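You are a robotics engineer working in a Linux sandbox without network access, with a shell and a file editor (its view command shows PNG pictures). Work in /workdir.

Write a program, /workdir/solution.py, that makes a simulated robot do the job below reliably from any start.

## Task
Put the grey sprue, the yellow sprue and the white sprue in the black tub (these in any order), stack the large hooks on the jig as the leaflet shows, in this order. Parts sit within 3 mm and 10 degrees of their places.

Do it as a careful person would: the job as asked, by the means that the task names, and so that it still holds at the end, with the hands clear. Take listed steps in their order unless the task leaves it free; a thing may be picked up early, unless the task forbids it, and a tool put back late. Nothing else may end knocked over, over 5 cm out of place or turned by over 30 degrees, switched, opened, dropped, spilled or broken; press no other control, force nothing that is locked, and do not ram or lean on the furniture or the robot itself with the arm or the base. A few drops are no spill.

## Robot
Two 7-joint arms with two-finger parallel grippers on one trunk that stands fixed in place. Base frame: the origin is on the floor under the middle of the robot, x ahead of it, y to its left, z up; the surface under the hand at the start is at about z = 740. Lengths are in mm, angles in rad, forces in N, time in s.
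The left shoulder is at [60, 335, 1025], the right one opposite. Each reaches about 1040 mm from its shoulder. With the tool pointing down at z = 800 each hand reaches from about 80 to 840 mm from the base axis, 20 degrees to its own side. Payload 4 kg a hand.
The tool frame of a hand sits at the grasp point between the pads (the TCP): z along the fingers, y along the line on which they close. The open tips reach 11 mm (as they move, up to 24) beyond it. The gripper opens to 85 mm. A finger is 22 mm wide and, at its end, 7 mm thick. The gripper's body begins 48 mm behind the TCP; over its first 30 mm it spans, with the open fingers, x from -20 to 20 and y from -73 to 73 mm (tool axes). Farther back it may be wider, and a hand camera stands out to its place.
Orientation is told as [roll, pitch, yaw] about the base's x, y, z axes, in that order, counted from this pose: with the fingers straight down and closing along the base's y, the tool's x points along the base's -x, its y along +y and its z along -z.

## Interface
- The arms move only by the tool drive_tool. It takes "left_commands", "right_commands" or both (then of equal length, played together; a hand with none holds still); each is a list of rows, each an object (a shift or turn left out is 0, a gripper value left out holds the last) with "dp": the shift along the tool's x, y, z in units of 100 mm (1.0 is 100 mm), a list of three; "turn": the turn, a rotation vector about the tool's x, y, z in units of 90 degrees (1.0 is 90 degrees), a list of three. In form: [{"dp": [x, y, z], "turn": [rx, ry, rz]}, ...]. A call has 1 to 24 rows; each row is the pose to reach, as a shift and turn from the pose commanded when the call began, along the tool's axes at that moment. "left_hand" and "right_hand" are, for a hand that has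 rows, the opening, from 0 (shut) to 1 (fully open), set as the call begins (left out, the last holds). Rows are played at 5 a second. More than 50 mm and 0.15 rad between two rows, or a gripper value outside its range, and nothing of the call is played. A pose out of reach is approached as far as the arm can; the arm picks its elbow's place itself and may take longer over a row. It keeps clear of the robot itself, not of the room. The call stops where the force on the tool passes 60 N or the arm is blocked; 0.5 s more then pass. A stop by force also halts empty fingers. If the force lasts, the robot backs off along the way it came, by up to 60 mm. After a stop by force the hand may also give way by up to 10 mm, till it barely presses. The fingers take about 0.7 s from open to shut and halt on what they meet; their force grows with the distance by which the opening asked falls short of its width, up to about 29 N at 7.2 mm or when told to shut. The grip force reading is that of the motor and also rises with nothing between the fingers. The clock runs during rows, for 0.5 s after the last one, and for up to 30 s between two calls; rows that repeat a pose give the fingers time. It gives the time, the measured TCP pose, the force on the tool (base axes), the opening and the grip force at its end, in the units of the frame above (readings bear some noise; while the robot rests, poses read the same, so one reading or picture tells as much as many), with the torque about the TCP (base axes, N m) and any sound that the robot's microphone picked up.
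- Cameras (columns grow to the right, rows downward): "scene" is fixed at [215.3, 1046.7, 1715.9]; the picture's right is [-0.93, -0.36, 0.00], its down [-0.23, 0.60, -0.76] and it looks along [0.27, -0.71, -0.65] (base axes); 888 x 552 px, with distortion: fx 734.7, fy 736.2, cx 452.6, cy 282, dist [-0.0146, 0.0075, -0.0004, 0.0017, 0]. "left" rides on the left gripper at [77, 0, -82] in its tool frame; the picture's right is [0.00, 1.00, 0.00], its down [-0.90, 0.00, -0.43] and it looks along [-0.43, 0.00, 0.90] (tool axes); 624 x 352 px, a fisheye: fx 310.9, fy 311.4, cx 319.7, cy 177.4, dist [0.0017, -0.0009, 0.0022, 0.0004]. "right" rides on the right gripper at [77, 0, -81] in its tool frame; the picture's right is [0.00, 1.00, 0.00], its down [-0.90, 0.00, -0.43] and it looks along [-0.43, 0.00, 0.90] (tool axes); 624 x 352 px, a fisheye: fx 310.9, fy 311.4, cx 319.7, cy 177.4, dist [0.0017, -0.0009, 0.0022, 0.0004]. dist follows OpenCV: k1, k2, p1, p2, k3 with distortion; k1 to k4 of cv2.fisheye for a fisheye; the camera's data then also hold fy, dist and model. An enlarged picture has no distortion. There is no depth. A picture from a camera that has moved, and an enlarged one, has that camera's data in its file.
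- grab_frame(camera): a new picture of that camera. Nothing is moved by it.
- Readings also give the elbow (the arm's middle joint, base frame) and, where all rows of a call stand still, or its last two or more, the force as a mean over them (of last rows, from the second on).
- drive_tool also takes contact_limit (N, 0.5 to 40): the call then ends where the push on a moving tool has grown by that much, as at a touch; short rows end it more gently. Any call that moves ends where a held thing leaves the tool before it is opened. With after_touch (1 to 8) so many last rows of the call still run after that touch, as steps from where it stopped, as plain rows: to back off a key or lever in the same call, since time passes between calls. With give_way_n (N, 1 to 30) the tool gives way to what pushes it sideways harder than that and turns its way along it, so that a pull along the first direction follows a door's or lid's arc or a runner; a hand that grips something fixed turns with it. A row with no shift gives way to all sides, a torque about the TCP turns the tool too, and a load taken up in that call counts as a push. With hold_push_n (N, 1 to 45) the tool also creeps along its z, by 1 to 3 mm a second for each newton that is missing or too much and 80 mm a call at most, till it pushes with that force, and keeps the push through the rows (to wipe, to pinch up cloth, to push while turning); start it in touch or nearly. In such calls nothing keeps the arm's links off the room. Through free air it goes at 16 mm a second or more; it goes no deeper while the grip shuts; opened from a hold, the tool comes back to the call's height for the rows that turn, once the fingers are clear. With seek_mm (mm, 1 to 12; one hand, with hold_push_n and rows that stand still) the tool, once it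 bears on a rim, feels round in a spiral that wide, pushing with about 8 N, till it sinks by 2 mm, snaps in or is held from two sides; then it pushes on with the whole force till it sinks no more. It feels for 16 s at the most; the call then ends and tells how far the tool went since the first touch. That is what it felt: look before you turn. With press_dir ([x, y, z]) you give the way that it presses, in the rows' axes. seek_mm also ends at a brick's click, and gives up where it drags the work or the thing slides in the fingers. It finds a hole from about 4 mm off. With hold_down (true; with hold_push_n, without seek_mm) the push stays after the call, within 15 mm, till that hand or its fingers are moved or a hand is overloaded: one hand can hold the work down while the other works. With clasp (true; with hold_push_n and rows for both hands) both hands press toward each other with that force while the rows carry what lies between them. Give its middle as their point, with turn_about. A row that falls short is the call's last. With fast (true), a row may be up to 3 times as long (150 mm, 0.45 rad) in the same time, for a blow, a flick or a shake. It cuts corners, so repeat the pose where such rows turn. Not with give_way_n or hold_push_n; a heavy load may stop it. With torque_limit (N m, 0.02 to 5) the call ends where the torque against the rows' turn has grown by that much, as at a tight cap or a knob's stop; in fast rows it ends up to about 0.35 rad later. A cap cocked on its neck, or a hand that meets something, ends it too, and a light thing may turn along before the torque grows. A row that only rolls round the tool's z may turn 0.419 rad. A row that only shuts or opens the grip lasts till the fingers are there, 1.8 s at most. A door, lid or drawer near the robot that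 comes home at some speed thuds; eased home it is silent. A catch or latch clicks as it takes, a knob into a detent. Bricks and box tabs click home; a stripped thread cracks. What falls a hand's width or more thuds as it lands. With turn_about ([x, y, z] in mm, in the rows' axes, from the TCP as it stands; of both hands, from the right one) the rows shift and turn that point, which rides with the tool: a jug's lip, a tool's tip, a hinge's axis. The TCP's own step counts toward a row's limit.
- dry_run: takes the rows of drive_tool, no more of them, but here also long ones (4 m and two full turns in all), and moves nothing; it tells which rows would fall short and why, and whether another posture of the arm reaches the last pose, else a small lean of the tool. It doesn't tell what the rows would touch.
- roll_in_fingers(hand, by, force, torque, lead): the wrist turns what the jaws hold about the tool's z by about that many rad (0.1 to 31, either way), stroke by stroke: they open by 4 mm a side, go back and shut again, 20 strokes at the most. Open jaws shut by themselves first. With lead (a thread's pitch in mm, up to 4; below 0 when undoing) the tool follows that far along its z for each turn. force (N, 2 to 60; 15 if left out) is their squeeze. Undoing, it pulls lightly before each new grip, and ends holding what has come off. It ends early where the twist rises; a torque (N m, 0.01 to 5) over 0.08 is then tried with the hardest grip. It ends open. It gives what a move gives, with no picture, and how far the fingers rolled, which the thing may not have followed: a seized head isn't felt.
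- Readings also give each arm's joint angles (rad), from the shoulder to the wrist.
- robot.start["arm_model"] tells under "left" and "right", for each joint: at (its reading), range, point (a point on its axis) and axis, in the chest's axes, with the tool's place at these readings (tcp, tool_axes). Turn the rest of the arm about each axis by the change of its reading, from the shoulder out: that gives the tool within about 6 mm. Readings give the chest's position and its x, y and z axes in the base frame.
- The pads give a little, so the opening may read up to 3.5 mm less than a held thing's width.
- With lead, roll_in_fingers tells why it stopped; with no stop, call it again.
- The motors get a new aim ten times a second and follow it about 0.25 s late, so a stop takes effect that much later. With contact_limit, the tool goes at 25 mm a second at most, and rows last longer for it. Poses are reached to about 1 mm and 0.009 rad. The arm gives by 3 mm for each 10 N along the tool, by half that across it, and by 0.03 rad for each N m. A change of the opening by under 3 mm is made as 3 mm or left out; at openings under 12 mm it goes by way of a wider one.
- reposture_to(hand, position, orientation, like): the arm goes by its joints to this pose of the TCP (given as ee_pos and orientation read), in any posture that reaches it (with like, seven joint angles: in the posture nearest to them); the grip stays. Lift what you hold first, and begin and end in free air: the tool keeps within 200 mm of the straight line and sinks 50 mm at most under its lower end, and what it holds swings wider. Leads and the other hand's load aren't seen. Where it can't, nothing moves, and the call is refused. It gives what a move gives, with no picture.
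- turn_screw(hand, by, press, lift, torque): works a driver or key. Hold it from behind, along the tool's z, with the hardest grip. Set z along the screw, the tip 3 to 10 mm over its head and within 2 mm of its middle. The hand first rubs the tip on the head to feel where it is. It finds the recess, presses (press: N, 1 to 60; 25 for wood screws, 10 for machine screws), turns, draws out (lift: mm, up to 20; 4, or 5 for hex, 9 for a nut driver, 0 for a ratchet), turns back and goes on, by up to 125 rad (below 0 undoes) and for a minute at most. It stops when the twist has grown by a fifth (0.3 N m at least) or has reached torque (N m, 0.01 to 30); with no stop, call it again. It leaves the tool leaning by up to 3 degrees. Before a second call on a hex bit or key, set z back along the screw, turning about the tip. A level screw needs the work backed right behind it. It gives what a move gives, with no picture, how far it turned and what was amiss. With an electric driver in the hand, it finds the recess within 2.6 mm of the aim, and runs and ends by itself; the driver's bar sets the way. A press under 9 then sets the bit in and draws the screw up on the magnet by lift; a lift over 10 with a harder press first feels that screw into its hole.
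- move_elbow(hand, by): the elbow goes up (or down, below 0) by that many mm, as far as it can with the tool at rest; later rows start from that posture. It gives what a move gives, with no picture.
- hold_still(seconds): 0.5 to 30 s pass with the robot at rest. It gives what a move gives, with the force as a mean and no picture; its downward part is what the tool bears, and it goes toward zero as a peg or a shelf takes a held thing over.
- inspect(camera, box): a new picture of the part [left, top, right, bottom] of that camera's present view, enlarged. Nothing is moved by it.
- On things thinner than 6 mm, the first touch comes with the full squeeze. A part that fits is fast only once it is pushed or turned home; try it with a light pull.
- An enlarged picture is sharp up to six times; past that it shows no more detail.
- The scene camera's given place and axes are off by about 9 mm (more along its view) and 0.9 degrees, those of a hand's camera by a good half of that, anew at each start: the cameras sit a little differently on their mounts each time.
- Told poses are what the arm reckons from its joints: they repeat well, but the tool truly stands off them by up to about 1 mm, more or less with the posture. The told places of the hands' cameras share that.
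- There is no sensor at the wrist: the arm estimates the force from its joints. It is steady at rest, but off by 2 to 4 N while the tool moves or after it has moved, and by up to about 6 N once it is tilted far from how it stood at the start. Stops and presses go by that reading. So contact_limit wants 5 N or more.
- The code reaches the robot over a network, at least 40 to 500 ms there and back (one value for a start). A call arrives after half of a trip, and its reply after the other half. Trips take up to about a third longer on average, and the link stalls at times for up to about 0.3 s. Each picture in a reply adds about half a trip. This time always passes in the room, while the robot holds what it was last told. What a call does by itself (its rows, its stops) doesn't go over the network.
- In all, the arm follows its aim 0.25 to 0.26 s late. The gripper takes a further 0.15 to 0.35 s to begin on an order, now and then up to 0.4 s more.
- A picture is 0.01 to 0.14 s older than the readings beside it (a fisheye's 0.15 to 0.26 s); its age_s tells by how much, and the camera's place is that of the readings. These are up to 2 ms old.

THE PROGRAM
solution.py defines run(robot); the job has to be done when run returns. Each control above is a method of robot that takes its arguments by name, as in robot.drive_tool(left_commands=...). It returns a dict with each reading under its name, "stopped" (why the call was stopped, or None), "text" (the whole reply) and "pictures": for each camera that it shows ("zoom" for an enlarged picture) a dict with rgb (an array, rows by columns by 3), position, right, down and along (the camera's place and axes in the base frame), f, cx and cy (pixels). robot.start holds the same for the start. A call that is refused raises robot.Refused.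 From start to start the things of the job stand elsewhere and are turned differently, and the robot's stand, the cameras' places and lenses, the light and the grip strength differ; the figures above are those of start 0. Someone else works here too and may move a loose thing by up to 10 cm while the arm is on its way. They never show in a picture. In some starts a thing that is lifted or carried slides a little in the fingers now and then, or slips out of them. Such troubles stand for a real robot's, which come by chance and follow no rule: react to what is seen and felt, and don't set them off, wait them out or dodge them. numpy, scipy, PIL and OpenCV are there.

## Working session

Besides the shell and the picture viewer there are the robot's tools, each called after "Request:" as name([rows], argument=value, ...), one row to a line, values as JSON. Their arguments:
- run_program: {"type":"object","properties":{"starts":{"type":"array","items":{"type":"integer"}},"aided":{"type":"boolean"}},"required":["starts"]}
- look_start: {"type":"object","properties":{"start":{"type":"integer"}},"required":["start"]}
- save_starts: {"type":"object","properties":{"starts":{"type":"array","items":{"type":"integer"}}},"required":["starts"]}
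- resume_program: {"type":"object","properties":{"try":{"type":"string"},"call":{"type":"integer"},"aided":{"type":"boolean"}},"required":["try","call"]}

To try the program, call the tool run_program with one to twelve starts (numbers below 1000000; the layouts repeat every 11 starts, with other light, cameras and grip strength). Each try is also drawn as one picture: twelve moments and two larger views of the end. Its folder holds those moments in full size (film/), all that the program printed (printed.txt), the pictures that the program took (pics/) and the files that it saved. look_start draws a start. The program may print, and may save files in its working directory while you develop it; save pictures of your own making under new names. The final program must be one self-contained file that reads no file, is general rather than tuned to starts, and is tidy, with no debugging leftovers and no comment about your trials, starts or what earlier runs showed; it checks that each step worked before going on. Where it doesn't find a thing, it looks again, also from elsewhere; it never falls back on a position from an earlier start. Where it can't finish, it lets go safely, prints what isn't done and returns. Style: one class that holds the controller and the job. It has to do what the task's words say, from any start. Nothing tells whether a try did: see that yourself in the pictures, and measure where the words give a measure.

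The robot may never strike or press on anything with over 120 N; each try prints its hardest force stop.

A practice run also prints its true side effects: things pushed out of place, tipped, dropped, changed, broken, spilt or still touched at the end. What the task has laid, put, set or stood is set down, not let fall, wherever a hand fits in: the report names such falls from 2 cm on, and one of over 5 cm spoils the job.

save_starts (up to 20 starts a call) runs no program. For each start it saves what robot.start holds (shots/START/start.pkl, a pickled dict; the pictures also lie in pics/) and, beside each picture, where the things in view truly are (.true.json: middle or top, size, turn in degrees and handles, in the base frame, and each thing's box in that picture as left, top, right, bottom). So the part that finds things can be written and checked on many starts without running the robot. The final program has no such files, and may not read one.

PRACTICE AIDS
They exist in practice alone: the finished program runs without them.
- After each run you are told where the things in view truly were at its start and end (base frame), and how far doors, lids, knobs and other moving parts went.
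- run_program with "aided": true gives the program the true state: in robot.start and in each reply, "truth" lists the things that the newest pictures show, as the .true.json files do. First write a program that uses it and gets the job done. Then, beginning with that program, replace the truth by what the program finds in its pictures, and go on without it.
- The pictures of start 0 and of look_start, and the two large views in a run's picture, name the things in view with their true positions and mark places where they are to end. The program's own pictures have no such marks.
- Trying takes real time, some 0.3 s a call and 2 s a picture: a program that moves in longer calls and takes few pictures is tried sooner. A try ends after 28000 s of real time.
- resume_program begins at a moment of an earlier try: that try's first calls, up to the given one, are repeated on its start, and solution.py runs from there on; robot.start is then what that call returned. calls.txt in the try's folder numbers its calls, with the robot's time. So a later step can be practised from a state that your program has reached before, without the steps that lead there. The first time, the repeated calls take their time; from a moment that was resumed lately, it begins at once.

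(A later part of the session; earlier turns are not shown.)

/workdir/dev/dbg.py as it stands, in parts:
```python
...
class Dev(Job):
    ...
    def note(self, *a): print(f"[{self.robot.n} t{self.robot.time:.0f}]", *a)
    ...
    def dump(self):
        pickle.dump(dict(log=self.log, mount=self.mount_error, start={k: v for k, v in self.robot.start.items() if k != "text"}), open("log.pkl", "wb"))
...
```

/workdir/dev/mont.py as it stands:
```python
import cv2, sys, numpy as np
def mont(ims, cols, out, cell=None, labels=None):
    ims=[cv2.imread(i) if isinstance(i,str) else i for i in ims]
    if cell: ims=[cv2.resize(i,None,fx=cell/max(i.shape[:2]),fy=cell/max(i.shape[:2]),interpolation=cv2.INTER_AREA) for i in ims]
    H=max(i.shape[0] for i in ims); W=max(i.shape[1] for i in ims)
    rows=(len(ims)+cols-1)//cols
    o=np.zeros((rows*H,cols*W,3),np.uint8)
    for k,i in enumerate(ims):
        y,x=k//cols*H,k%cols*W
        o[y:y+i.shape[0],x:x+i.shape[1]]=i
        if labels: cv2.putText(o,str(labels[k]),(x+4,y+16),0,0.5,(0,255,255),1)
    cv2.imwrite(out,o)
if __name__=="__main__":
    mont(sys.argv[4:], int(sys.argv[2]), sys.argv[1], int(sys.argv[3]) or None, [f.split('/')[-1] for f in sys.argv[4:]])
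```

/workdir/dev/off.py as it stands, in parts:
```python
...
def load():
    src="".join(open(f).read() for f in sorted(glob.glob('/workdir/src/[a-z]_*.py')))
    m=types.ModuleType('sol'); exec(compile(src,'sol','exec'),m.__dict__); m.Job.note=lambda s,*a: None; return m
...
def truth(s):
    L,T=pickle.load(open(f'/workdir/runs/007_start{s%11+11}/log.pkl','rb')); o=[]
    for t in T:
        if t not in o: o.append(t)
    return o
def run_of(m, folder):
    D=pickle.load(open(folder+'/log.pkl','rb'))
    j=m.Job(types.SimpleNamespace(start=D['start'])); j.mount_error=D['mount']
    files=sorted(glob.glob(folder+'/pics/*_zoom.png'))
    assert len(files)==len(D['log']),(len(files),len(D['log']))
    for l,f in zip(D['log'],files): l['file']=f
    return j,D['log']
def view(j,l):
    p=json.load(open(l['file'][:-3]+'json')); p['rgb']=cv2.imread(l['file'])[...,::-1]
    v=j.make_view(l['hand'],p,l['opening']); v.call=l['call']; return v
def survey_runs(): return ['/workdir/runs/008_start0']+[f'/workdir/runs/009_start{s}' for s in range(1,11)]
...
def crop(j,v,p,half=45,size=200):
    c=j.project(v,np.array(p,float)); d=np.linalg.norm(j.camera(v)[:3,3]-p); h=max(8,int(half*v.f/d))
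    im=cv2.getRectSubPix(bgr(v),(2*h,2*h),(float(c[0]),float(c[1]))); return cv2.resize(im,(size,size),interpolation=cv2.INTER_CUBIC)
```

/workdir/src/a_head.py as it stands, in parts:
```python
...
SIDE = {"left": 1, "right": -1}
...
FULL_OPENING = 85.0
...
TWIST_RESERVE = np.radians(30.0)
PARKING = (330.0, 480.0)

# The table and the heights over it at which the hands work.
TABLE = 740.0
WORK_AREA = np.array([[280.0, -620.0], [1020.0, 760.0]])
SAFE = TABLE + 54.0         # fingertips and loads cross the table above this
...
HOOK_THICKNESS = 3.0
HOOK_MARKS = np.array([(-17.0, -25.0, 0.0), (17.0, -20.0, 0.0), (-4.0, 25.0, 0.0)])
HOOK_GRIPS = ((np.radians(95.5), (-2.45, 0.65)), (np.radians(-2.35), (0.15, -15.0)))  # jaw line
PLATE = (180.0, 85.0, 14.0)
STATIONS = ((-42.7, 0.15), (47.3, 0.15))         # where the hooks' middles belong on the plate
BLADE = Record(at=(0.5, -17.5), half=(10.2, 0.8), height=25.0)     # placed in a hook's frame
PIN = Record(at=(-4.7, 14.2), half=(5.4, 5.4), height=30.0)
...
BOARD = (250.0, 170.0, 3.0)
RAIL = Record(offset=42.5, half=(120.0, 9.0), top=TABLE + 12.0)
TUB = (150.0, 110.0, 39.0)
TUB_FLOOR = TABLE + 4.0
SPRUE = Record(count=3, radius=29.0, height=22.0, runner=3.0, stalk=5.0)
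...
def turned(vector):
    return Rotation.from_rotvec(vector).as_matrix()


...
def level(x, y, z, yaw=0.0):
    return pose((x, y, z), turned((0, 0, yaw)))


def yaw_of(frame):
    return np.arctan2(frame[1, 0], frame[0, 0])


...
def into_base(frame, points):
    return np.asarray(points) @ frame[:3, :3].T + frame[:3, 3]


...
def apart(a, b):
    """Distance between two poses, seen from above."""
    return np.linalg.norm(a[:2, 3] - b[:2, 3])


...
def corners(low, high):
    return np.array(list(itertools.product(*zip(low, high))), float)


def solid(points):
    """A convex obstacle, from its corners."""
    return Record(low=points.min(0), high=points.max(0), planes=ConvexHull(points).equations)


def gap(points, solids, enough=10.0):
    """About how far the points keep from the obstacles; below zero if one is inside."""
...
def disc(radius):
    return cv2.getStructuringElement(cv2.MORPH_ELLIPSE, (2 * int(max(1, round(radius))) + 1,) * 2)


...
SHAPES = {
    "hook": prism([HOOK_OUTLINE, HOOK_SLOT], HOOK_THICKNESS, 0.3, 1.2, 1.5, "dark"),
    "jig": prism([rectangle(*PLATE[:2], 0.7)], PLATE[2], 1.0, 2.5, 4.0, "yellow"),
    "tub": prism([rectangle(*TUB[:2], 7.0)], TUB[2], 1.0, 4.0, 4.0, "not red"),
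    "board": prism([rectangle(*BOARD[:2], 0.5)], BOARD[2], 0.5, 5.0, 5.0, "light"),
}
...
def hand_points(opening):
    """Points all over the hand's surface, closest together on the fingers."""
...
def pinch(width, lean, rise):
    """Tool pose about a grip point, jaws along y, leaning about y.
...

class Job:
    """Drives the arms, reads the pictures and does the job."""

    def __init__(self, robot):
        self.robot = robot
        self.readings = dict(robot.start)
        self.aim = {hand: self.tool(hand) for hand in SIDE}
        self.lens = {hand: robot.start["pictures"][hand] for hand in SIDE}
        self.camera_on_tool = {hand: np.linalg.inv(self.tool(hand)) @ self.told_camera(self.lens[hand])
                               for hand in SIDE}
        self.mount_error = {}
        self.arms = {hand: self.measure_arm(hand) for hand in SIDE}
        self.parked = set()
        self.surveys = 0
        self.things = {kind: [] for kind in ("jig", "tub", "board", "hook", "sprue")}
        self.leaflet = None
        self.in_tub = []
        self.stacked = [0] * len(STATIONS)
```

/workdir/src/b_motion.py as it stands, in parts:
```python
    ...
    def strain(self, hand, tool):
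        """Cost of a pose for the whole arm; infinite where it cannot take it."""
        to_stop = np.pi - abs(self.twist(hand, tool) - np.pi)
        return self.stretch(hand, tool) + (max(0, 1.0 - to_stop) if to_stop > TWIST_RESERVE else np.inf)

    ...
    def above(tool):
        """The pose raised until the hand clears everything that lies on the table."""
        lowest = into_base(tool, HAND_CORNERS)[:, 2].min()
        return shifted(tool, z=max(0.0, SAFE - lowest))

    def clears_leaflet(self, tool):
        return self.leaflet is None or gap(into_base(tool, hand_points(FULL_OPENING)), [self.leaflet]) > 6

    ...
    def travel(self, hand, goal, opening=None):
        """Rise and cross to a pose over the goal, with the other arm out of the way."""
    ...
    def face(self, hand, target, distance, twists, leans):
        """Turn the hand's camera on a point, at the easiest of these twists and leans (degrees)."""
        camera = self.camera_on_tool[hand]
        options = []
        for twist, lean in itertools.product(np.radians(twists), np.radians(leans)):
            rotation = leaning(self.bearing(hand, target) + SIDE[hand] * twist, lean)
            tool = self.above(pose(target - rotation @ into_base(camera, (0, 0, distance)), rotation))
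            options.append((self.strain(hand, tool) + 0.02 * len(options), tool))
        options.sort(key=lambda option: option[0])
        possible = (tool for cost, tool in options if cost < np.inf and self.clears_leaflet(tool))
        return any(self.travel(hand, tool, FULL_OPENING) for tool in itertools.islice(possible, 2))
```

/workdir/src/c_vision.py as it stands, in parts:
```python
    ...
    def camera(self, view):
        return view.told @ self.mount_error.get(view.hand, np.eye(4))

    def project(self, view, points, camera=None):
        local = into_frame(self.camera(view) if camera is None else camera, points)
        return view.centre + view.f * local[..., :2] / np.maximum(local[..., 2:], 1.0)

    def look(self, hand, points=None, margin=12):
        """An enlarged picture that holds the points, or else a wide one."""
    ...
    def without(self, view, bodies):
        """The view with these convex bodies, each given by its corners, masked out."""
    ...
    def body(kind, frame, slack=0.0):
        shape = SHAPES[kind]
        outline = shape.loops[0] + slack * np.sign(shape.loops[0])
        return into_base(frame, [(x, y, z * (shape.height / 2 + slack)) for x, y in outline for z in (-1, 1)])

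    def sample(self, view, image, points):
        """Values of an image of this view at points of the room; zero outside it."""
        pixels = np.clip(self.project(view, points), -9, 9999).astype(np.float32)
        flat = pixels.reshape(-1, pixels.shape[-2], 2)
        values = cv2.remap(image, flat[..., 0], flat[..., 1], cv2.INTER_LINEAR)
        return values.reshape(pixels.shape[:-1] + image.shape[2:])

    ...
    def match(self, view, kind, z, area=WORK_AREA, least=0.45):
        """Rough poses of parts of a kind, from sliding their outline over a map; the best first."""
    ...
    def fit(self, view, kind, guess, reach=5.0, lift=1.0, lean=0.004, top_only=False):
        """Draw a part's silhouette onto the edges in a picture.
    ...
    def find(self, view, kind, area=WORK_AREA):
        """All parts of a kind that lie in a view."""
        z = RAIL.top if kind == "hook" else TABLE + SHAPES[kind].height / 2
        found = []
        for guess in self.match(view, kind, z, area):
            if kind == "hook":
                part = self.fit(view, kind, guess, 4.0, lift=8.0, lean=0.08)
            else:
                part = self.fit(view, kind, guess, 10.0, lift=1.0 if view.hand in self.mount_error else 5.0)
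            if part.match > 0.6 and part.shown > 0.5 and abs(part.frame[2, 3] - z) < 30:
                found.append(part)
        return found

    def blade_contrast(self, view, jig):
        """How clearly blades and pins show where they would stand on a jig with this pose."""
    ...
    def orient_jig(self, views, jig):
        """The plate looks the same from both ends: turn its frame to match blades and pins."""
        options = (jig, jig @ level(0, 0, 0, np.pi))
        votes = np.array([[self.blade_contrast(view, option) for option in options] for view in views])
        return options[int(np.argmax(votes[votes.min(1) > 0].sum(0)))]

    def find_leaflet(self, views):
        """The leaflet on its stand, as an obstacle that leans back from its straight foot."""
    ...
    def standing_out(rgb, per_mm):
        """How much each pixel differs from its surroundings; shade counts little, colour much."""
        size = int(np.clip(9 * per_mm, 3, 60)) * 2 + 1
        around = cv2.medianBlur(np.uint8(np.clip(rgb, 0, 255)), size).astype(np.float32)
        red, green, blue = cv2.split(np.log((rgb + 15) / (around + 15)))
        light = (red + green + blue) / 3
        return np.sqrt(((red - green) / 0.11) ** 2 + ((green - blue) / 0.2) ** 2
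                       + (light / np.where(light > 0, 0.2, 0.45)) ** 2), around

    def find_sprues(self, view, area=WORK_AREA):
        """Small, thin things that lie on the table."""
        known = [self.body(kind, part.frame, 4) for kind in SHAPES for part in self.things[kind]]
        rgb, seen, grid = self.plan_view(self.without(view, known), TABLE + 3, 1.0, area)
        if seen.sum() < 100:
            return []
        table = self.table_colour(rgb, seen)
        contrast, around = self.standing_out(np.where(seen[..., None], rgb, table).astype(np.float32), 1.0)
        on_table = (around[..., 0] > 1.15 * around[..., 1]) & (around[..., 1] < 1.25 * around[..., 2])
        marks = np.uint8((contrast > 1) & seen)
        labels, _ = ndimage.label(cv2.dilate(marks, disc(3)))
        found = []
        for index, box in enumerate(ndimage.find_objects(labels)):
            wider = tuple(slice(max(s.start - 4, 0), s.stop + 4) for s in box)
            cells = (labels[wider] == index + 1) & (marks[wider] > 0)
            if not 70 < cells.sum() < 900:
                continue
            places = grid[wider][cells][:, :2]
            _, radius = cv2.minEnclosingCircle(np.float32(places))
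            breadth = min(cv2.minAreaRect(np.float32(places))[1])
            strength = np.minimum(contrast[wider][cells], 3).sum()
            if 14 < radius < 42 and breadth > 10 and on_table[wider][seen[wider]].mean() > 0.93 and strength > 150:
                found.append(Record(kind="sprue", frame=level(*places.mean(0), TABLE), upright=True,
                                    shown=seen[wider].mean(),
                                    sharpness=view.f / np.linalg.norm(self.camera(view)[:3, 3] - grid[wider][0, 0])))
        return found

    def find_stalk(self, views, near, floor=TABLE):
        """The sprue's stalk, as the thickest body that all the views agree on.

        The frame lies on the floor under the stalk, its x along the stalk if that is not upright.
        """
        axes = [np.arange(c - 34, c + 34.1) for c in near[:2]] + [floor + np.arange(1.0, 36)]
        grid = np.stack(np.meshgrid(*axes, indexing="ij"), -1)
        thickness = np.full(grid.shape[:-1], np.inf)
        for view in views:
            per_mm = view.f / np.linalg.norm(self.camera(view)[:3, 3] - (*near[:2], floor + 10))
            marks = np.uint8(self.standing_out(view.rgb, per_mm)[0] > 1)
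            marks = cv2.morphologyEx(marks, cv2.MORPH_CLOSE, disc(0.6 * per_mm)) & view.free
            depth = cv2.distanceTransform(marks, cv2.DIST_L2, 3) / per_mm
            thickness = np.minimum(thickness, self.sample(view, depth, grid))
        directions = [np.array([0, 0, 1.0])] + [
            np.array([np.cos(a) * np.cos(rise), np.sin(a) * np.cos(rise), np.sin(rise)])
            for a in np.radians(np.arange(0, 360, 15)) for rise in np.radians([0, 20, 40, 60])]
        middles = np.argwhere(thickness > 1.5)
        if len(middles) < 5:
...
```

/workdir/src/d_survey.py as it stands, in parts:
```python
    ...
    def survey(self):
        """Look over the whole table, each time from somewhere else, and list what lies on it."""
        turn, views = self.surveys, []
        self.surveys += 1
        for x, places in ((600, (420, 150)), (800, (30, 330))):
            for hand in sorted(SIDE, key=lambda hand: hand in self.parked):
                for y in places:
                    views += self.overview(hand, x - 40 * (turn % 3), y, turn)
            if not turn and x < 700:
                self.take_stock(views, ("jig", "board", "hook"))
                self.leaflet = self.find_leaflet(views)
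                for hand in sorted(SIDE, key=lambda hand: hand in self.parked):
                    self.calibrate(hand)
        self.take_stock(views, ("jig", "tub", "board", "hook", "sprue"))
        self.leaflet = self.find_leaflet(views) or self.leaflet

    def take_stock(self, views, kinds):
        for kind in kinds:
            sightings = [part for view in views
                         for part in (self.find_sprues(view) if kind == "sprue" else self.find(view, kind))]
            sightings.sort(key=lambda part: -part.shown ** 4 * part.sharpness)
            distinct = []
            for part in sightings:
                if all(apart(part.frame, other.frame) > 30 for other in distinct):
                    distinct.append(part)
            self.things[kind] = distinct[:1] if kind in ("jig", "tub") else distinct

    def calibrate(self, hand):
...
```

View /tmp/a.png

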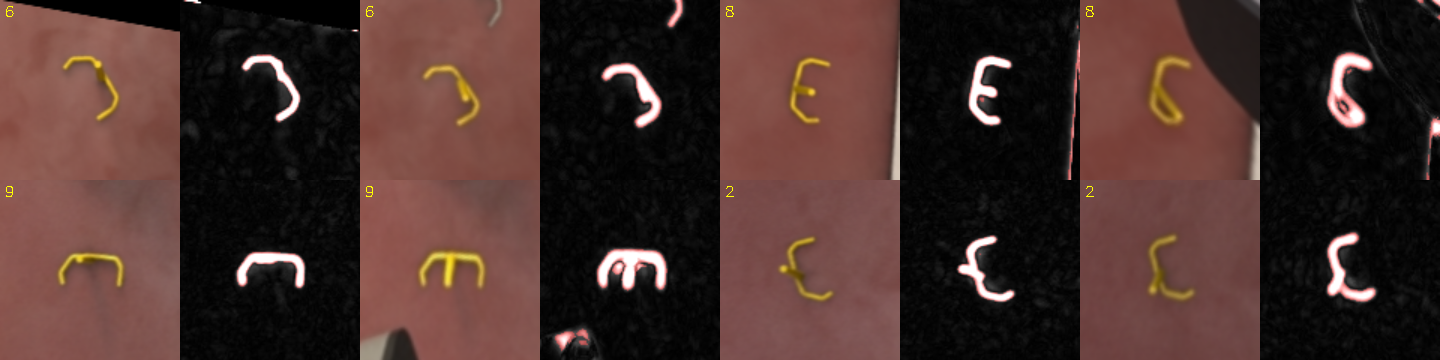

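```bash
cd /workdir; python3 - <<'EOF'
s=open('src/c_vision.py').read()
s=s.replace('''        contrast, around = self.standing_out(np.where(seen[..., None], rgb, table).astype(np.float32), 1.0)
        on_table = (around[..., 0] > 1.15 * around[..., 1]) & (around[..., 1] < 1.25 * around[..., 2])
''','''        contrast = self.standing_out(np.where(seen[..., None], rgb, table).astype(np.float32), 1.0)
        on_table = (rgb[..., 0] > 1.15 * rgb[..., 1]) & (rgb[..., 1] < 1.4 * rgb[..., 2])
''')
s=s.replace('''            if 14 < radius < 42 and breadth > 10 and on_table[wider][seen[wider]].mean() > 0.93 and strength > 150:''','''            alone = seen[wider].mean() > 0.8 and on_table[wider][seen[wider] & ~cells].mean() > 0.9
            if 14 < radius < 42 and breadth > 10 and strength > 150 and alone:''')
s=s.replace("(light / np.where(light > 0, 0.2, 0.45)) ** 2), around","(light / np.where(light > 0, 0.2, 0.45)) ** 2)")
s=s.replace("size = int(np.clip(9 * per_mm, 3, 60)) * 2 + 1","size = int(np.clip(13 * per_mm, 3, 90)) * 2 + 1")
s=s.replace("self.standing_out(view.rgb, per_mm)[0] > 1","self.standing_out(view.rgb, per_mm) > 1")
s=s.replace('''            if part.match > 0.6 and part.shown > 0.5 and abs(part.frame[2, 3] - z) < 30:''','''            if part.shown > (0.75 if kind == "hook" else 0.55) and abs(part.frame[2, 3] - z) < 30:''')
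s=s.replace('''        found = []
        for guess in self.match(view, kind, z, area):''','''        view, found = self.without(view, [self.leaflet.corners] if self.leaflet else []), []
        for guess in self.match(view, kind, z, area):''')
open('src/c_vision.py','w').write(s)
s=open('src/a_head.py').read()
s=s.replace("return Record(low=points.min(0)","return Record(corners=points, low=points.min(0)")
open('src/a_head.py','w').write(s)
EOF
cd dev; python3 t3.py | cut -d'|' -f2,4,5; cat > t5.py <<'EOF'
from off import *
m=load(); ims=[];labs=[]
for s,folder in enumerate(survey_runs()):
    j,L=run_of(m,folder); T=truth(s)
    sv=[view(j,l) for l in L if l['tag']=='sprue_look']; o=[]
    for t in T:
        if 'sprue' not in t['name']: continue
        p=np.array(t['centre']); vs=[v for v in sv if np.linalg.norm(j.project(v,p)-312)<120]
        if len(vs)<2: continue
        t0=time.time(); r=j.find_stalk(vs,p+(3,-3,0))
        o.append((t['name'][0],r and (np.round((r.frame[:3,3]-t['centre'])@m.turned((0,0,np.radians(t['yaw']))))[:2].tolist(),bool(r.upright),int(r.rise),round(float(r.score),1))))
        if s<3: ims+=[crop(j,v,p,40,160) for v in vs]
    t=[t for t in T if 'jig' in t['name']][0]; f=m.level(*t['centre'][:2],747,np.radians(t['yaw']))
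    js=[]
    for v in [view(j,l) for l in L if l['tag']=='jig_look']:
        r=j.fit(v,'jig',f); js.append((np.round(r.frame[:3,3]-f[:3,3],1).tolist(),round(r.shown,2),np.round([j.blade_contrast(v,x) for x in (r.frame,r.frame@m.level(0,0,0,np.pi))],2).tolist()))
        if s<3: ims.append(crop(j,v,f[:3,3],110,160))
    print(s,o,'\n   ',js)
mont(ims,8,'/tmp/a.png')
EOF
python3 t5.py
```

```text
 tub n2 d1.0 sh0.85 | hook n3344332244 d2.8 sh0.96 | sprue n322 d4.8 sh1.00
 tub n30 d0.4 sh0.85 | hook n1224322222 d1.7 sh0.92 F1:0.77 | sprue n333 d4.1 sh1.00
 tub n30 d1.2 sh0.87 | hook n1112223234 d2.3 sh0.94 | sprue n523 d4.2 sh1.00
 tub n2 d2.3 sh0.67 | hook n3343323355 d1.0 sh0.94 | sprue n224 d4.3 sh1.00
 tub n3 d0.8 sh0.99 | hook n1112222234 d2.4 sh0.92 | sprue n323 d4.6 sh1.00
 tub n3 d2.8 sh0.81 | hook n1112233233 d1.1 sh0.94 | sprue n534 d4.7 sh1.00
 tub n30 d0.4 sh0.69 | hook n3324322222 d2.3 sh0.93 | sprue n345 d5.2 sh1.00
 tub n40 d1.5 sh0.69 | hook n1222221122 d2.8 sh0.89 | sprue n325 d4.7 sh1.00
 tub n3 d2.0 sh0.77 | hook n2333333233 d1.5 sh0.91 | sprue n351 d4.5 sh1.00 F1:0.85
 tub n30 d2.8 sh0.80 | hook n2333332335 d1.3 sh0.94 | sprue n522 d3.6 sh1.00
 tub n3 d5.7 sh0.69 | hook n1224223343 d1.5 sh0.96 | sprue n232 d5.3 sh1.00
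2
0 [('g', ([0.0, 9.0], True, 8, 2.2)), ('y', ([1.0, 7.0], True, 8, 3.0)), ('w', ([-0.0, 6.0], True, 8, 2.9))] 
    [([-0.1, 1.4, 0.3], np.float64(1.0), [0.2, 0.15]), ([0.4, 1.7, 0.7], np.float64(1.0), [0.24, 0.17])]
1 [('g', ([1.0, 7.0], True, 14, 2.3)), ('y', ([0.0, 8.0], True, 8, 2.5)), ('w', ([1.0, 7.0], True, 8, 2.7))] 
    [([0.5, -0.3, 0.8], np.float64(1.0), [0.22, 0.14]), ([0.9, -0.4, 0.7], np.float64(1.0), [0.24, 0.12])]
2 [('g', ([-1.0, 8.0], True, 8, 2.0)), ('y', ([-0.0, 7.0], True, 8, 2.7)), ('w', ([1.0, 8.0], True, 9, 2.9))] 
    [([-0.5, -0.3, 0.6], np.float64(1.0), [0.26, 0.13]), ([-0.6, -0.7, 0.6], np.float64(1.0), [0.26, 0.14])]
3 [('g', ([0.0, 9.0], True, 9, 2.3)), ('y', ([0.0, 7.0], True, 8, 2.9)), ('w', ([-0.0, 8.0], True, 14, 2.8))] 
    [([-0.1, 0.5, 0.6], np.float64(1.0), [0.22, 0.16]), ([-0.0, 0.8, 0.1], np.float64(1.0), [0.23, 0.13])]
4 [('g', ([0.0, 9.0], True, 8, 2.3)), ('y', ([-0.0, 7.0], True, 8, 2.9)), ('w', ([0.0, 6.0], True, 8, 2.6))] 
    [([-0.1, 0.4, 0.8], np.float64(1.0), [0.2, 0.13]), ([-0.5, 0.6, 0.7], np.float64(0.98), [0.24, 0.1])]
5 [('g', ([-0.0, 11.0], True, 10, 2.3)), ('y', ([0.0, 8.0], True, 8, 2.8)), ('w', ([0.0, 7.0], True, 8, 2.6))] 
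    [([0.5, -0.3, 0.1], np.float64(1.0), [0.23, 0.15]), ([0.2, -0.8, 0.3], np.float64(1.0), [0.24, 0.12])]
6 [('g', ([-0.0, 9.0], True, 8, 2.5)), ('w', ([1.0, 8.0], True, 8, 2.8))] 
    [([2.1, -0.3, 1.1], np.float64(1.0), [0.22, 0.14]), ([0.1, 0.7, -0.6], np.float64(1.0), [0.24, 0.15])]
7 [('g', ([-1.0, 9.0], True, 8, 2.5)), ('y', ([0.0, 8.0], True, 8, 2.8)), ('w', ([-0.0, 9.0], True, 8, 2.9))] 
    [([-0.6, 0.6, 0.8], np.float64(1.0), [0.21, 0.11]), ([-0.9, -0.2, 0.8], np.float64(1.0), [0.19, 0.12])]
8 [('g', ([0.0, 9.0], True, 17, 2.3)), ('w', ([1.0, 8.0], True, 8, 2.6))] 
    [([-0.5, -0.0, 0.9], np.float64(1.0), [0.22, 0.13]), ([-0.2, 0.4, 1.3], np.float64(1.0), [0.25, 0.13])]
9 [('g', ([2.0, 9.0], True, 18, 1.9)), ('w', ([-0.0, 7.0], True, 8, 3.0))] 
    [([0.1, -0.3, 1.4], np.float64(1.0), [0.22, 0.13]), ([-0.1, -0.6, 0.6], np.float64(0.93), [0.22, 0.11])]
10 [('g', ([0.0, 9.0], True, 8, 2.3)), ('y', ([2.0, 8.0], True, 8, 2.6)), ('w', ([0.0, 8.0], True, 8, 2.5))] 
    [([-0.0, -0.6, 0.9], np.float64(1.0), [0.22, 0.14]), ([0.1, -0.4, 0.8], np.float64(1.0), [0.24, 0.17])]
```

View /tmp/a.png

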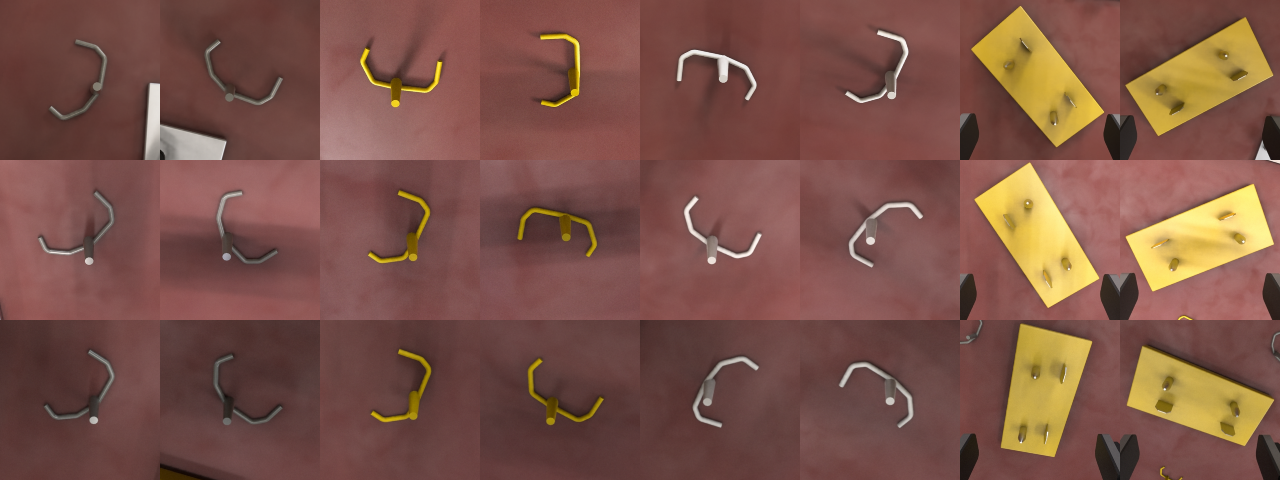

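```bash
cd /workdir; python3 - <<'EOF'
s=open('src/c_vision.py').read()
i=s.index('    def find_stalk(')
s=s[:i]+'''    def find_stalk(self, views, near):
        """Where an upright stalk stands, as the thickest column that all the views agree on."""
        axes = [np.arange(c - 30, c + 30.1, 0.75) for c in near[:2]] + [TABLE + np.arange(5.0, 20.0, 2.0)]
        grid = np.stack(np.meshgrid(*axes, indexing="ij"), -1)
        thickness = np.full(grid.shape[:-1], np.inf)
        for view in views:
            per_mm = view.f / np.linalg.norm(self.camera(view)[:3, 3] - (*near[:2], TABLE + 10))
            marks = np.uint8(self.standing_out(view.rgb, per_mm) > 1)
            marks = cv2.morphologyEx(marks, cv2.MORPH_CLOSE, disc(0.6 * per_mm)) & view.free
            depth = cv2.distanceTransform(marks, cv2.DIST_L2, 3) / per_mm
            thickness = np.minimum(thickness, self.sample(view, depth, grid))
        columns = thickness.mean(2)
        best = np.unravel_index(np.argmax(columns), columns.shape)
        self.note("stalk score", columns[best].round(2))
        return level(*grid[best][0, :2], TABLE) if columns[best] > 1.2 else None
'''
s=s.replace('''frame=level(*places.mean(0), TABLE), upright=True,
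                                    shown=seen[wider].mean(),''','''frame=level(*places.mean(0), TABLE), shown=seen[wider].mean(),''')
s=s.replace('''        shape = SHAPES[kind]
        outline = shape.loops[0] + slack''','''        if kind == "sprue":
            return into_base(frame, corners((-SPRUE.radius,) * 2 + (0,), (SPRUE.radius,) * 2 + (SPRUE.height,)))
        shape = SHAPES[kind]
        outline = shape.loops[0] + slack''')
open('src/c_vision.py','w').write(s)

s=open('src/a_head.py').read()
s=s.replace('''HOOK_GRIPS = ((np.radians(95.5), (-2.45, 0.65)), (np.radians(-2.35), (0.15, -15.0)))  # jaw line
''','''HOOK_BALANCE = (-3.5, -6.0)
HOOK_PINCHES = (Record(at=(-2.45, 0.65), yaw=np.radians(5.5), width=53.3, cost=0.0),
                Record(at=(0.15, -15.0), yaw=np.radians(-92.35), width=38.7, cost=0.6))
''')
s=s.replace('''class Job:''','''def grip_at(frame, width, opening, lean, rise, cost):
    """A way to hold a part: the tool's pose in its frame, and the room that the hand needs."""
    points = np.vstack([hand_points(width), hand_points(opening)])
    return Record(tool=frame @ pinch(width, np.radians(lean), rise), width=width, opening=opening,
                  points=points, cost=cost + abs(lean) / 15)


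def hook_grips():
    """Across the hook's length or across its foot; the deeper the pads reach, the better."""
    grips = [grip_at(level(*way.at, 0, way.yaw + flip), way.width, way.width + 12, lean, rise, way.cost + cost)
             for way in HOOK_PINCHES for flip in (0, np.pi) for lean in range(-30, 31, 6)
             for rise, cost in ((4.5, 0.0), (0.8, 1.0 + abs(lean) / 10))]
    return sorted(grips, key=lambda grip: grip.cost)


def sprue_grips(upright):
    """By the stalk just over the runner, or round the whole sprue if it has tipped."""
    width, opening, height = (SPRUE.stalk, 28.0, SPRUE.runner + 2) if upright else (24.0, 66.0, 1.0)
    return [grip_at(level(0, 0, height + 7), width, opening, lean, 7, 0) for lean in range(0, -37, -6)]


class Job:''')
s=s.replace("        self.in_tub = []\n","        self.in_tub = 0\n")
open('src/a_head.py','w').write(s)

s=open('src/d_survey.py').read()
s=s.replace('''    def take_stock(self, views, kinds):
        for kind in kinds:
            sightings = [part for view in views
                         for part in (self.find_sprues(view) if kind == "sprue" else self.find(view, kind))]
            sightings.sort(key=lambda part: -part.shown ** 4 * part.sharpness)
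            distinct = []
            for part in sightings:
                if all(apart(part.frame, other.frame) > 30 for other in distinct):
                    distinct.append(part)
            self.things[kind] = distinct[:1] if kind in ("jig", "tub") else distinct
''','''    def take_stock(self, views, kinds=("jig", "tub", "board", "hook", "sprue")):
        """List what the views show, and forget what has gone from a place that they show."""
        for kind in kinds:
            known = self.things[kind]
            parts = [part for view in views
                     for part in (self.find_sprues(view) if kind == "sprue" else self.find(view, kind))]
            parts.sort(key=lambda part: -part.shown ** 4 * part.sharpness)
            if kind in ("jig", "tub"):
                if kind == "jig" and parts and known and parts[0].frame[:3, 0] @ known[0].frame[:3, 0] < 0:
                    parts[0].frame = parts[0].frame @ level(0, 0, 0, np.pi)
                self.things[kind] = (parts + known)[:1]
                continue
            parts += [part for part in known if kind == "board" or not any(
                self.sample(view, view.free, self.body(kind, part.frame, 6)).all() for view in views)]
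            self.things[kind] = []
            for part in parts:
                spacing = 150 if kind == "board" else 36
                if not self.on_stack(part) and all(apart(part.frame, p.frame) > spacing for p in self.things[kind]):
                    self.things[kind].append(part)
        self.note("stock", {k: len(v) for k, v in self.things.items()})

    def seat(self, station, layer):
        """Where a hook belongs on the jig."""
        height = PLATE[2] / 2 + (layer + 0.5) * HOOK_THICKNESS
        return self.things["jig"][0].frame @ level(*STATIONS[station], height)

    def on_stack(self, part):
        return any(count and apart(part.frame, self.seat(station, 0)) < 8
                   for station, count in enumerate(self.stacked))

    def look_round(self, hand, point):
        """Take stock of the table near a point, from two sides."""
        views = [self.look(hand) for twists in ((130, 90, 170), (230, 270, 190))
                 if self.face(hand, np.r_[point[:2], TABLE], 300, twists, (-15, -30))]
        self.take_stock(views)
''')
s=s.replace('''        self.take_stock(views, ("jig", "tub", "board", "hook", "sprue"))
        self.leaflet = self.find_leaflet(views) or self.leaflet
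''','''        self.things["hook"], self.things["sprue"] = [], []
        self.leaflet = self.find_leaflet(views) or self.leaflet
        self.take_stock(views)
''')
open('src/d_survey.py','w').write(s)
s=open('src/b_motion.py').read()
s=s.replace("self.travel(hand, tool, FULL_OPENING) for","self.travel(hand, tool, None if self.load else FULL_OPENING) for")
open('src/b_motion.py','w').write(s)
s=open('src/a_head.py').read()
s=s.replace("        self.in_tub = 0\n","        self.load = None\n        self.in_tub = 0\n")
open('src/a_head.py','w').write(s)
EOF
cat > src/e_plan.py <<'EOF'

    # ------------------------------------------------------------------ choosing hand and grip

    def obstacles(self, but=None):
        """All that a hand must keep off, a little wider than it is."""
        def block(frame, x, y, half_x, half_y, top):
            floor = level(*frame[:2, 3], 0, yaw_of(frame)) @ level(x, y, 0)
            return into_base(floor, corners((-half_x - 2, -half_y - 2, TABLE - 20), (half_x + 2, half_y + 2, top)))

        bodies = [block(np.eye(4), 0, 0, 2000, 2000, TABLE)]
        for board in self.things["board"]:
            bodies.append(block(board.frame, 0, 0, BOARD[0] / 2, BOARD[1] / 2, TABLE + BOARD[2]))
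            bodies += [block(board.frame, 0, side * RAIL.offset, *RAIL.half, RAIL.top) for side in (-1, 1)]
        for jig in self.things["jig"]:
            top = TABLE + PLATE[2]
            bodies.append(block(jig.frame, 0, 0, PLATE[0] / 2, PLATE[1] / 2, top))
            bodies += [block(jig.frame, *np.add(station, post.at), *post.half, top + post.height)
                       for station in STATIONS for post in (BLADE, PIN)]
        for tub in self.things["tub"]:
            x, y, top = TUB[0] / 2, TUB[1] / 2, TABLE + TUB[2]
            bodies.append(block(tub.frame, 0, 0, x, y, TUB_FLOOR))
            for side in (-1, 1):
                bodies += [block(tub.frame, side * (x - 2), 0, 4, y, top), block(tub.frame, 0, side * (y - 2), x, 4, top)]
        bodies += [self.body(kind, part.frame, 1.5) for kind in ("hook", "sprue")
                   for part in self.things[kind] if part is not but]
        return [solid(body) for body in bodies]

    def easiest(self, hand, grip, frames, obstacles):
        """Of these poses of a part, the one at which the hand holds it most easily, and the cost."""
        tools = [frame @ grip.tool for frame in frames]
        costs = [self.strain(hand, tool) for tool in tools]
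        for k in np.argsort(costs, kind="stable"):
            raised = self.above(tools[k])
            if costs[k] + self.strain(hand, raised) < np.inf and self.clears_leaflet(tools[k]):
                points = into_base(tools[k], grip.points)
                if gap(points[points[:, 2] < SAFE], obstacles, 1.0) > 0.3:
                    return frames[k], costs[k] + self.strain(hand, raised)
        return None, np.inf

    def plan(self, part, starts, goals, grips, hands=SIDE):
        """The easiest move of one hand that takes a part from one of its starts to one of its goals."""
        obstacles, best = self.obstacles(but=part), Record(cost=np.inf)
        for grip, hand in itertools.product(grips, hands):
            cost = grip.cost + 0.3 * (hand in self.parked)
            if cost < best.cost:
                start, start_cost = self.easiest(hand, grip, starts, obstacles)
                if cost + start_cost < best.cost:
                    goal, goal_cost = self.easiest(hand, grip, goals, obstacles)
                    if cost + start_cost + goal_cost < best.cost:
                        best = Record(part=part, hand=hand, grip=grip, start=start, goal=goal,
                                      cost=cost + start_cost + goal_cost, relay=False)
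        return best

    def resting_places(self, part):
        """Free places at which a part may wait for another grip, the nearest to both arms first."""
        hook = part.kind == "hook"
        others = [solid(self.body(kind, other.frame)) for kind in self.things for other in self.things[kind]
                  if other is not part and kind != "board"]
        boards = [solid(self.body("board", board.frame)) for board in self.things["board"]]
        on_rails = [board.frame @ level(x, side * RAIL.offset, 0) for board in self.things["board"] if hook
                    for x in range(-90, 91, 30) for side in (-1, 1)]
        on_table = [level(x, y, TABLE) for x in range(400, 701, 30) for y in range(-240, 241, 30)]
        for places, height, solids in ((on_rails, RAIL.top, others), (on_table, TABLE, others + boards)):
            places.sort(key=lambda place: apart(place, level(450, 0, 0)))
            free = [p for p in places if gap(np.array([[*p[:2, 3], height + 2]]), solids, 50.0) > 42]
            for place in free[:8]:
                yield level(*place[:2, 3], height + hook * HOOK_THICKNESS / 2)

    def plan_relay(self, part, starts, goals, grips):
        """The first of two moves, for a part that no single grip takes to its goal."""
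        options = []
        for place in self.resting_places(part):
            rests = [place @ level(0, 0, 0, yaw) for yaw in TURNS]
            if part.kind == "hook":
                choices = [[rest @ level(*np.negative(HOOK_BALANCE), 0)] for rest in rests]
            else:
                choices = [rests]
            for choice in choices:
                second = self.plan(part, choice, goals, grips)
                first = self.plan(part, starts, choice, grips) if second.cost < np.inf else second
                if first.cost < np.inf:
                    first.cost, first.relay = first.cost + second.cost + RELAY_COST, True
                    options.append(first)
            if options:
                break
        return min(options, key=lambda move: move.cost, default=Record(cost=np.inf))
EOF
python3 - <<'EOF'
s=open('/workdir/src/a_head.py').read()
s=s.replace("PARKING = (330.0, 480.0)\n","PARKING = (330.0, 480.0)\nTURNS = np.radians(np.arange(0, 360, 30))\nRELAY_COST = 3.0\n")
open('/workdir/src/a_head.py','w').write(s)
EOF
cd dev; cat > t6.py <<'EOF'
from off import *
m=load()
mm=cv2.moments(np.float32(m.HOOK_OUTLINE)); ms=cv2.moments(np.float32(m.HOOK_SLOT)); print('com',(mm['m10']-ms['m10'])/(mm['m00']-ms['m00']),(mm['m01']-ms['m01'])/(mm['m00']-ms['m00']))
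G=m.hook_grips()
def desc(mv):
    if mv.cost==np.inf: return 'NONE'
    t=mv.grip.tool; lean=np.degrees(np.arcsin(t[2,0]))
    low=m.into_base(t,mv.grip.points)[:,2].min()
    return f"{'R-' if mv.relay else ''}{mv.hand[0]}{'B' if mv.grip.width>50 else 'A' if mv.grip.width>30 else ''}{-lean:.0f}{'s' if low>-2 and mv.grip.width>30 else ''}:{mv.cost:.1f}"
for s,folder in enumerate(survey_runs()):
    j,L=run_of(m,folder); T=truth(s)
    views=[view(j,l) for l in L if l['tag']=='overview']
    j.take_stock(views,('jig','board')); j.leaflet=j.find_leaflet(views); j.take_stock(views)
    j.things['jig'][0].frame=j.orient_jig([view(j,l) for l in L if l['tag']=='jig_look'],j.things['jig'][0].frame)
    pickle.dump((j.things,j.leaflet),open(f'/tmp/things{s}.pkl','wb'))
    t0=time.time(); o=[]
    for sp in list(j.things['sprue']):
        starts=[sp.frame@m.level(0,0,0,a) for a in m.TURNS]; tub=j.things['tub'][0].frame
        goals=[m.level(*m.into_base(tub,(36,15,0))[:2],744,a) for a in m.TURNS]
        mv=j.plan(sp,starts,goals,m.sprue_grips(True))
        if mv.cost==np.inf: mv=j.plan_relay(sp,starts,goals,m.sprue_grips(True))
        o.append(desc(mv))
    j.things['sprue']=[]; o.append('|')
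    n=0
    while j.things['hook']:
        seat=j.seat(n%2,n//2+1.2)
        mvs=[j.plan(h,[h.frame],[seat],G) for h in j.things['hook']]; mv=min(mvs,key=lambda a:a.cost)
        if mv.cost==np.inf: h=j.things['hook'][0]; mv=j.plan_relay(h,[h.frame],[seat],G)
        else: h=mv.part
        o.append(desc(mv)); j.things['hook']=[x for x in j.things['hook'] if x is not h]; n+=1
    print(s,'%.0fs'%(time.time()-t0),' '.join(o),flush=True)
EOF
python3 t6.py
```

```text
com -3.9259101282956936 -5.028977094047521
0 1s R-l-12:5.4 r-24:1.6 r-24:1.6 | lB-12:0.8 lB-0:0.0 lB-12:0.8 lB-0:0.0 rA-12:1.4 lA-0:0.6 rA-12:1.4 rA-12:1.4 rA-12:1.5 lA12:1.4
1 2s R-l-0:3.4 r-6:0.4 r-6:0.4 | rB6:0.7 lB-0:0.0 lB-12:0.8 lB-0:0.0 rA-6:1.0 lA-0:0.6 rA-6:1.3 lA-0:0.6 rA-18:1.8 lA-0:0.6
2 1s r-18:1.2 l-30:2.0 r-18:1.2 | lB-0:0.0 lB-0:0.0 lB-0:0.0 lB-0:0.0 lA-0:0.6 lA-0:0.6 lA-0:0.9 rA-0:0.7 lA18:1.8 lA-18:1.8
3 4s R-l-18:4.6 r-6:0.4 r-6:0.4 | lB-6:0.4 lB-24:1.6 lB-6:0.4 lB24:1.7 lA-6:1.0 lA-30:2.6 lA-18:1.8 lA30:2.6 rB-12s:3.0 R-rB-0s:5.6
4 1s l-30:2.0 l-30:2.0 l-30:2.0 | lB-0:0.0 lB-0:0.0 lB-0:0.0 lB-0:0.0 lA-0:0.6 lA-0:0.6 lA-0:0.6 lA-12:1.4 lA-12:1.4 lA-12:1.6
5 1s r-24:1.7 r-30:2.0 r-12:0.9 | lB-0:0.0 lB-0:0.0 lB-0:0.0 lB-0:0.0 lA-0:0.6 rA-0:0.6 lA-0:0.6 lA-0:0.6 rA-6:1.3 lA-24:2.2
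6 1s r-12:0.9 r-0:0.0 r-6:0.4 | lB-0:0.0 lB6:0.4 lB-0:0.0 lB-0:0.0 rA-0:0.6 lA-0:0.6 rA-0:0.6 lA-0:0.6 lA12:1.4 rA-0s:1.6
7 1s r-12:0.9 l-12:0.8 r-0:0.0 | lB-0:0.0 lB-0:0.0 lB-0:0.0 lB-0:0.0 lA-0:0.6 rA-0:0.6 rA-0:0.6 rA-0:0.6 rA6:1.0 lA12:1.4
8 2s l-30:3.4 l-30:3.4 r-30:2.5 r-24:1.8 | lB-24:1.6 lB-12:0.8 lB-24:1.6 lB-12:0.8 lA-18:1.8 lA-6:1.4 lA-18:1.8 lA-6:1.4 lA-12:2.5 lA-30:2.7
9 1s r-18:1.2 r-12:0.9 l-30:2.1 | lB-0:0.0 lB-0:0.0 lB-0:0.0 lB-0:0.0 rA-0:0.6 rA-0:0.6 lA-0:0.6 rA-0:0.6 rA-0:0.6 lB-0s:1.0
10 2s r-24:1.6 r-24:1.6 r-24:1.6 | rB-12:0.8 rA-0:0.6 rB-18:1.2 rA-0:0.6 rB-18:1.4 rA-0:0.6 lA-12:1.4 rA-0:0.6 rA-18:1.8 lB12:2.6
```

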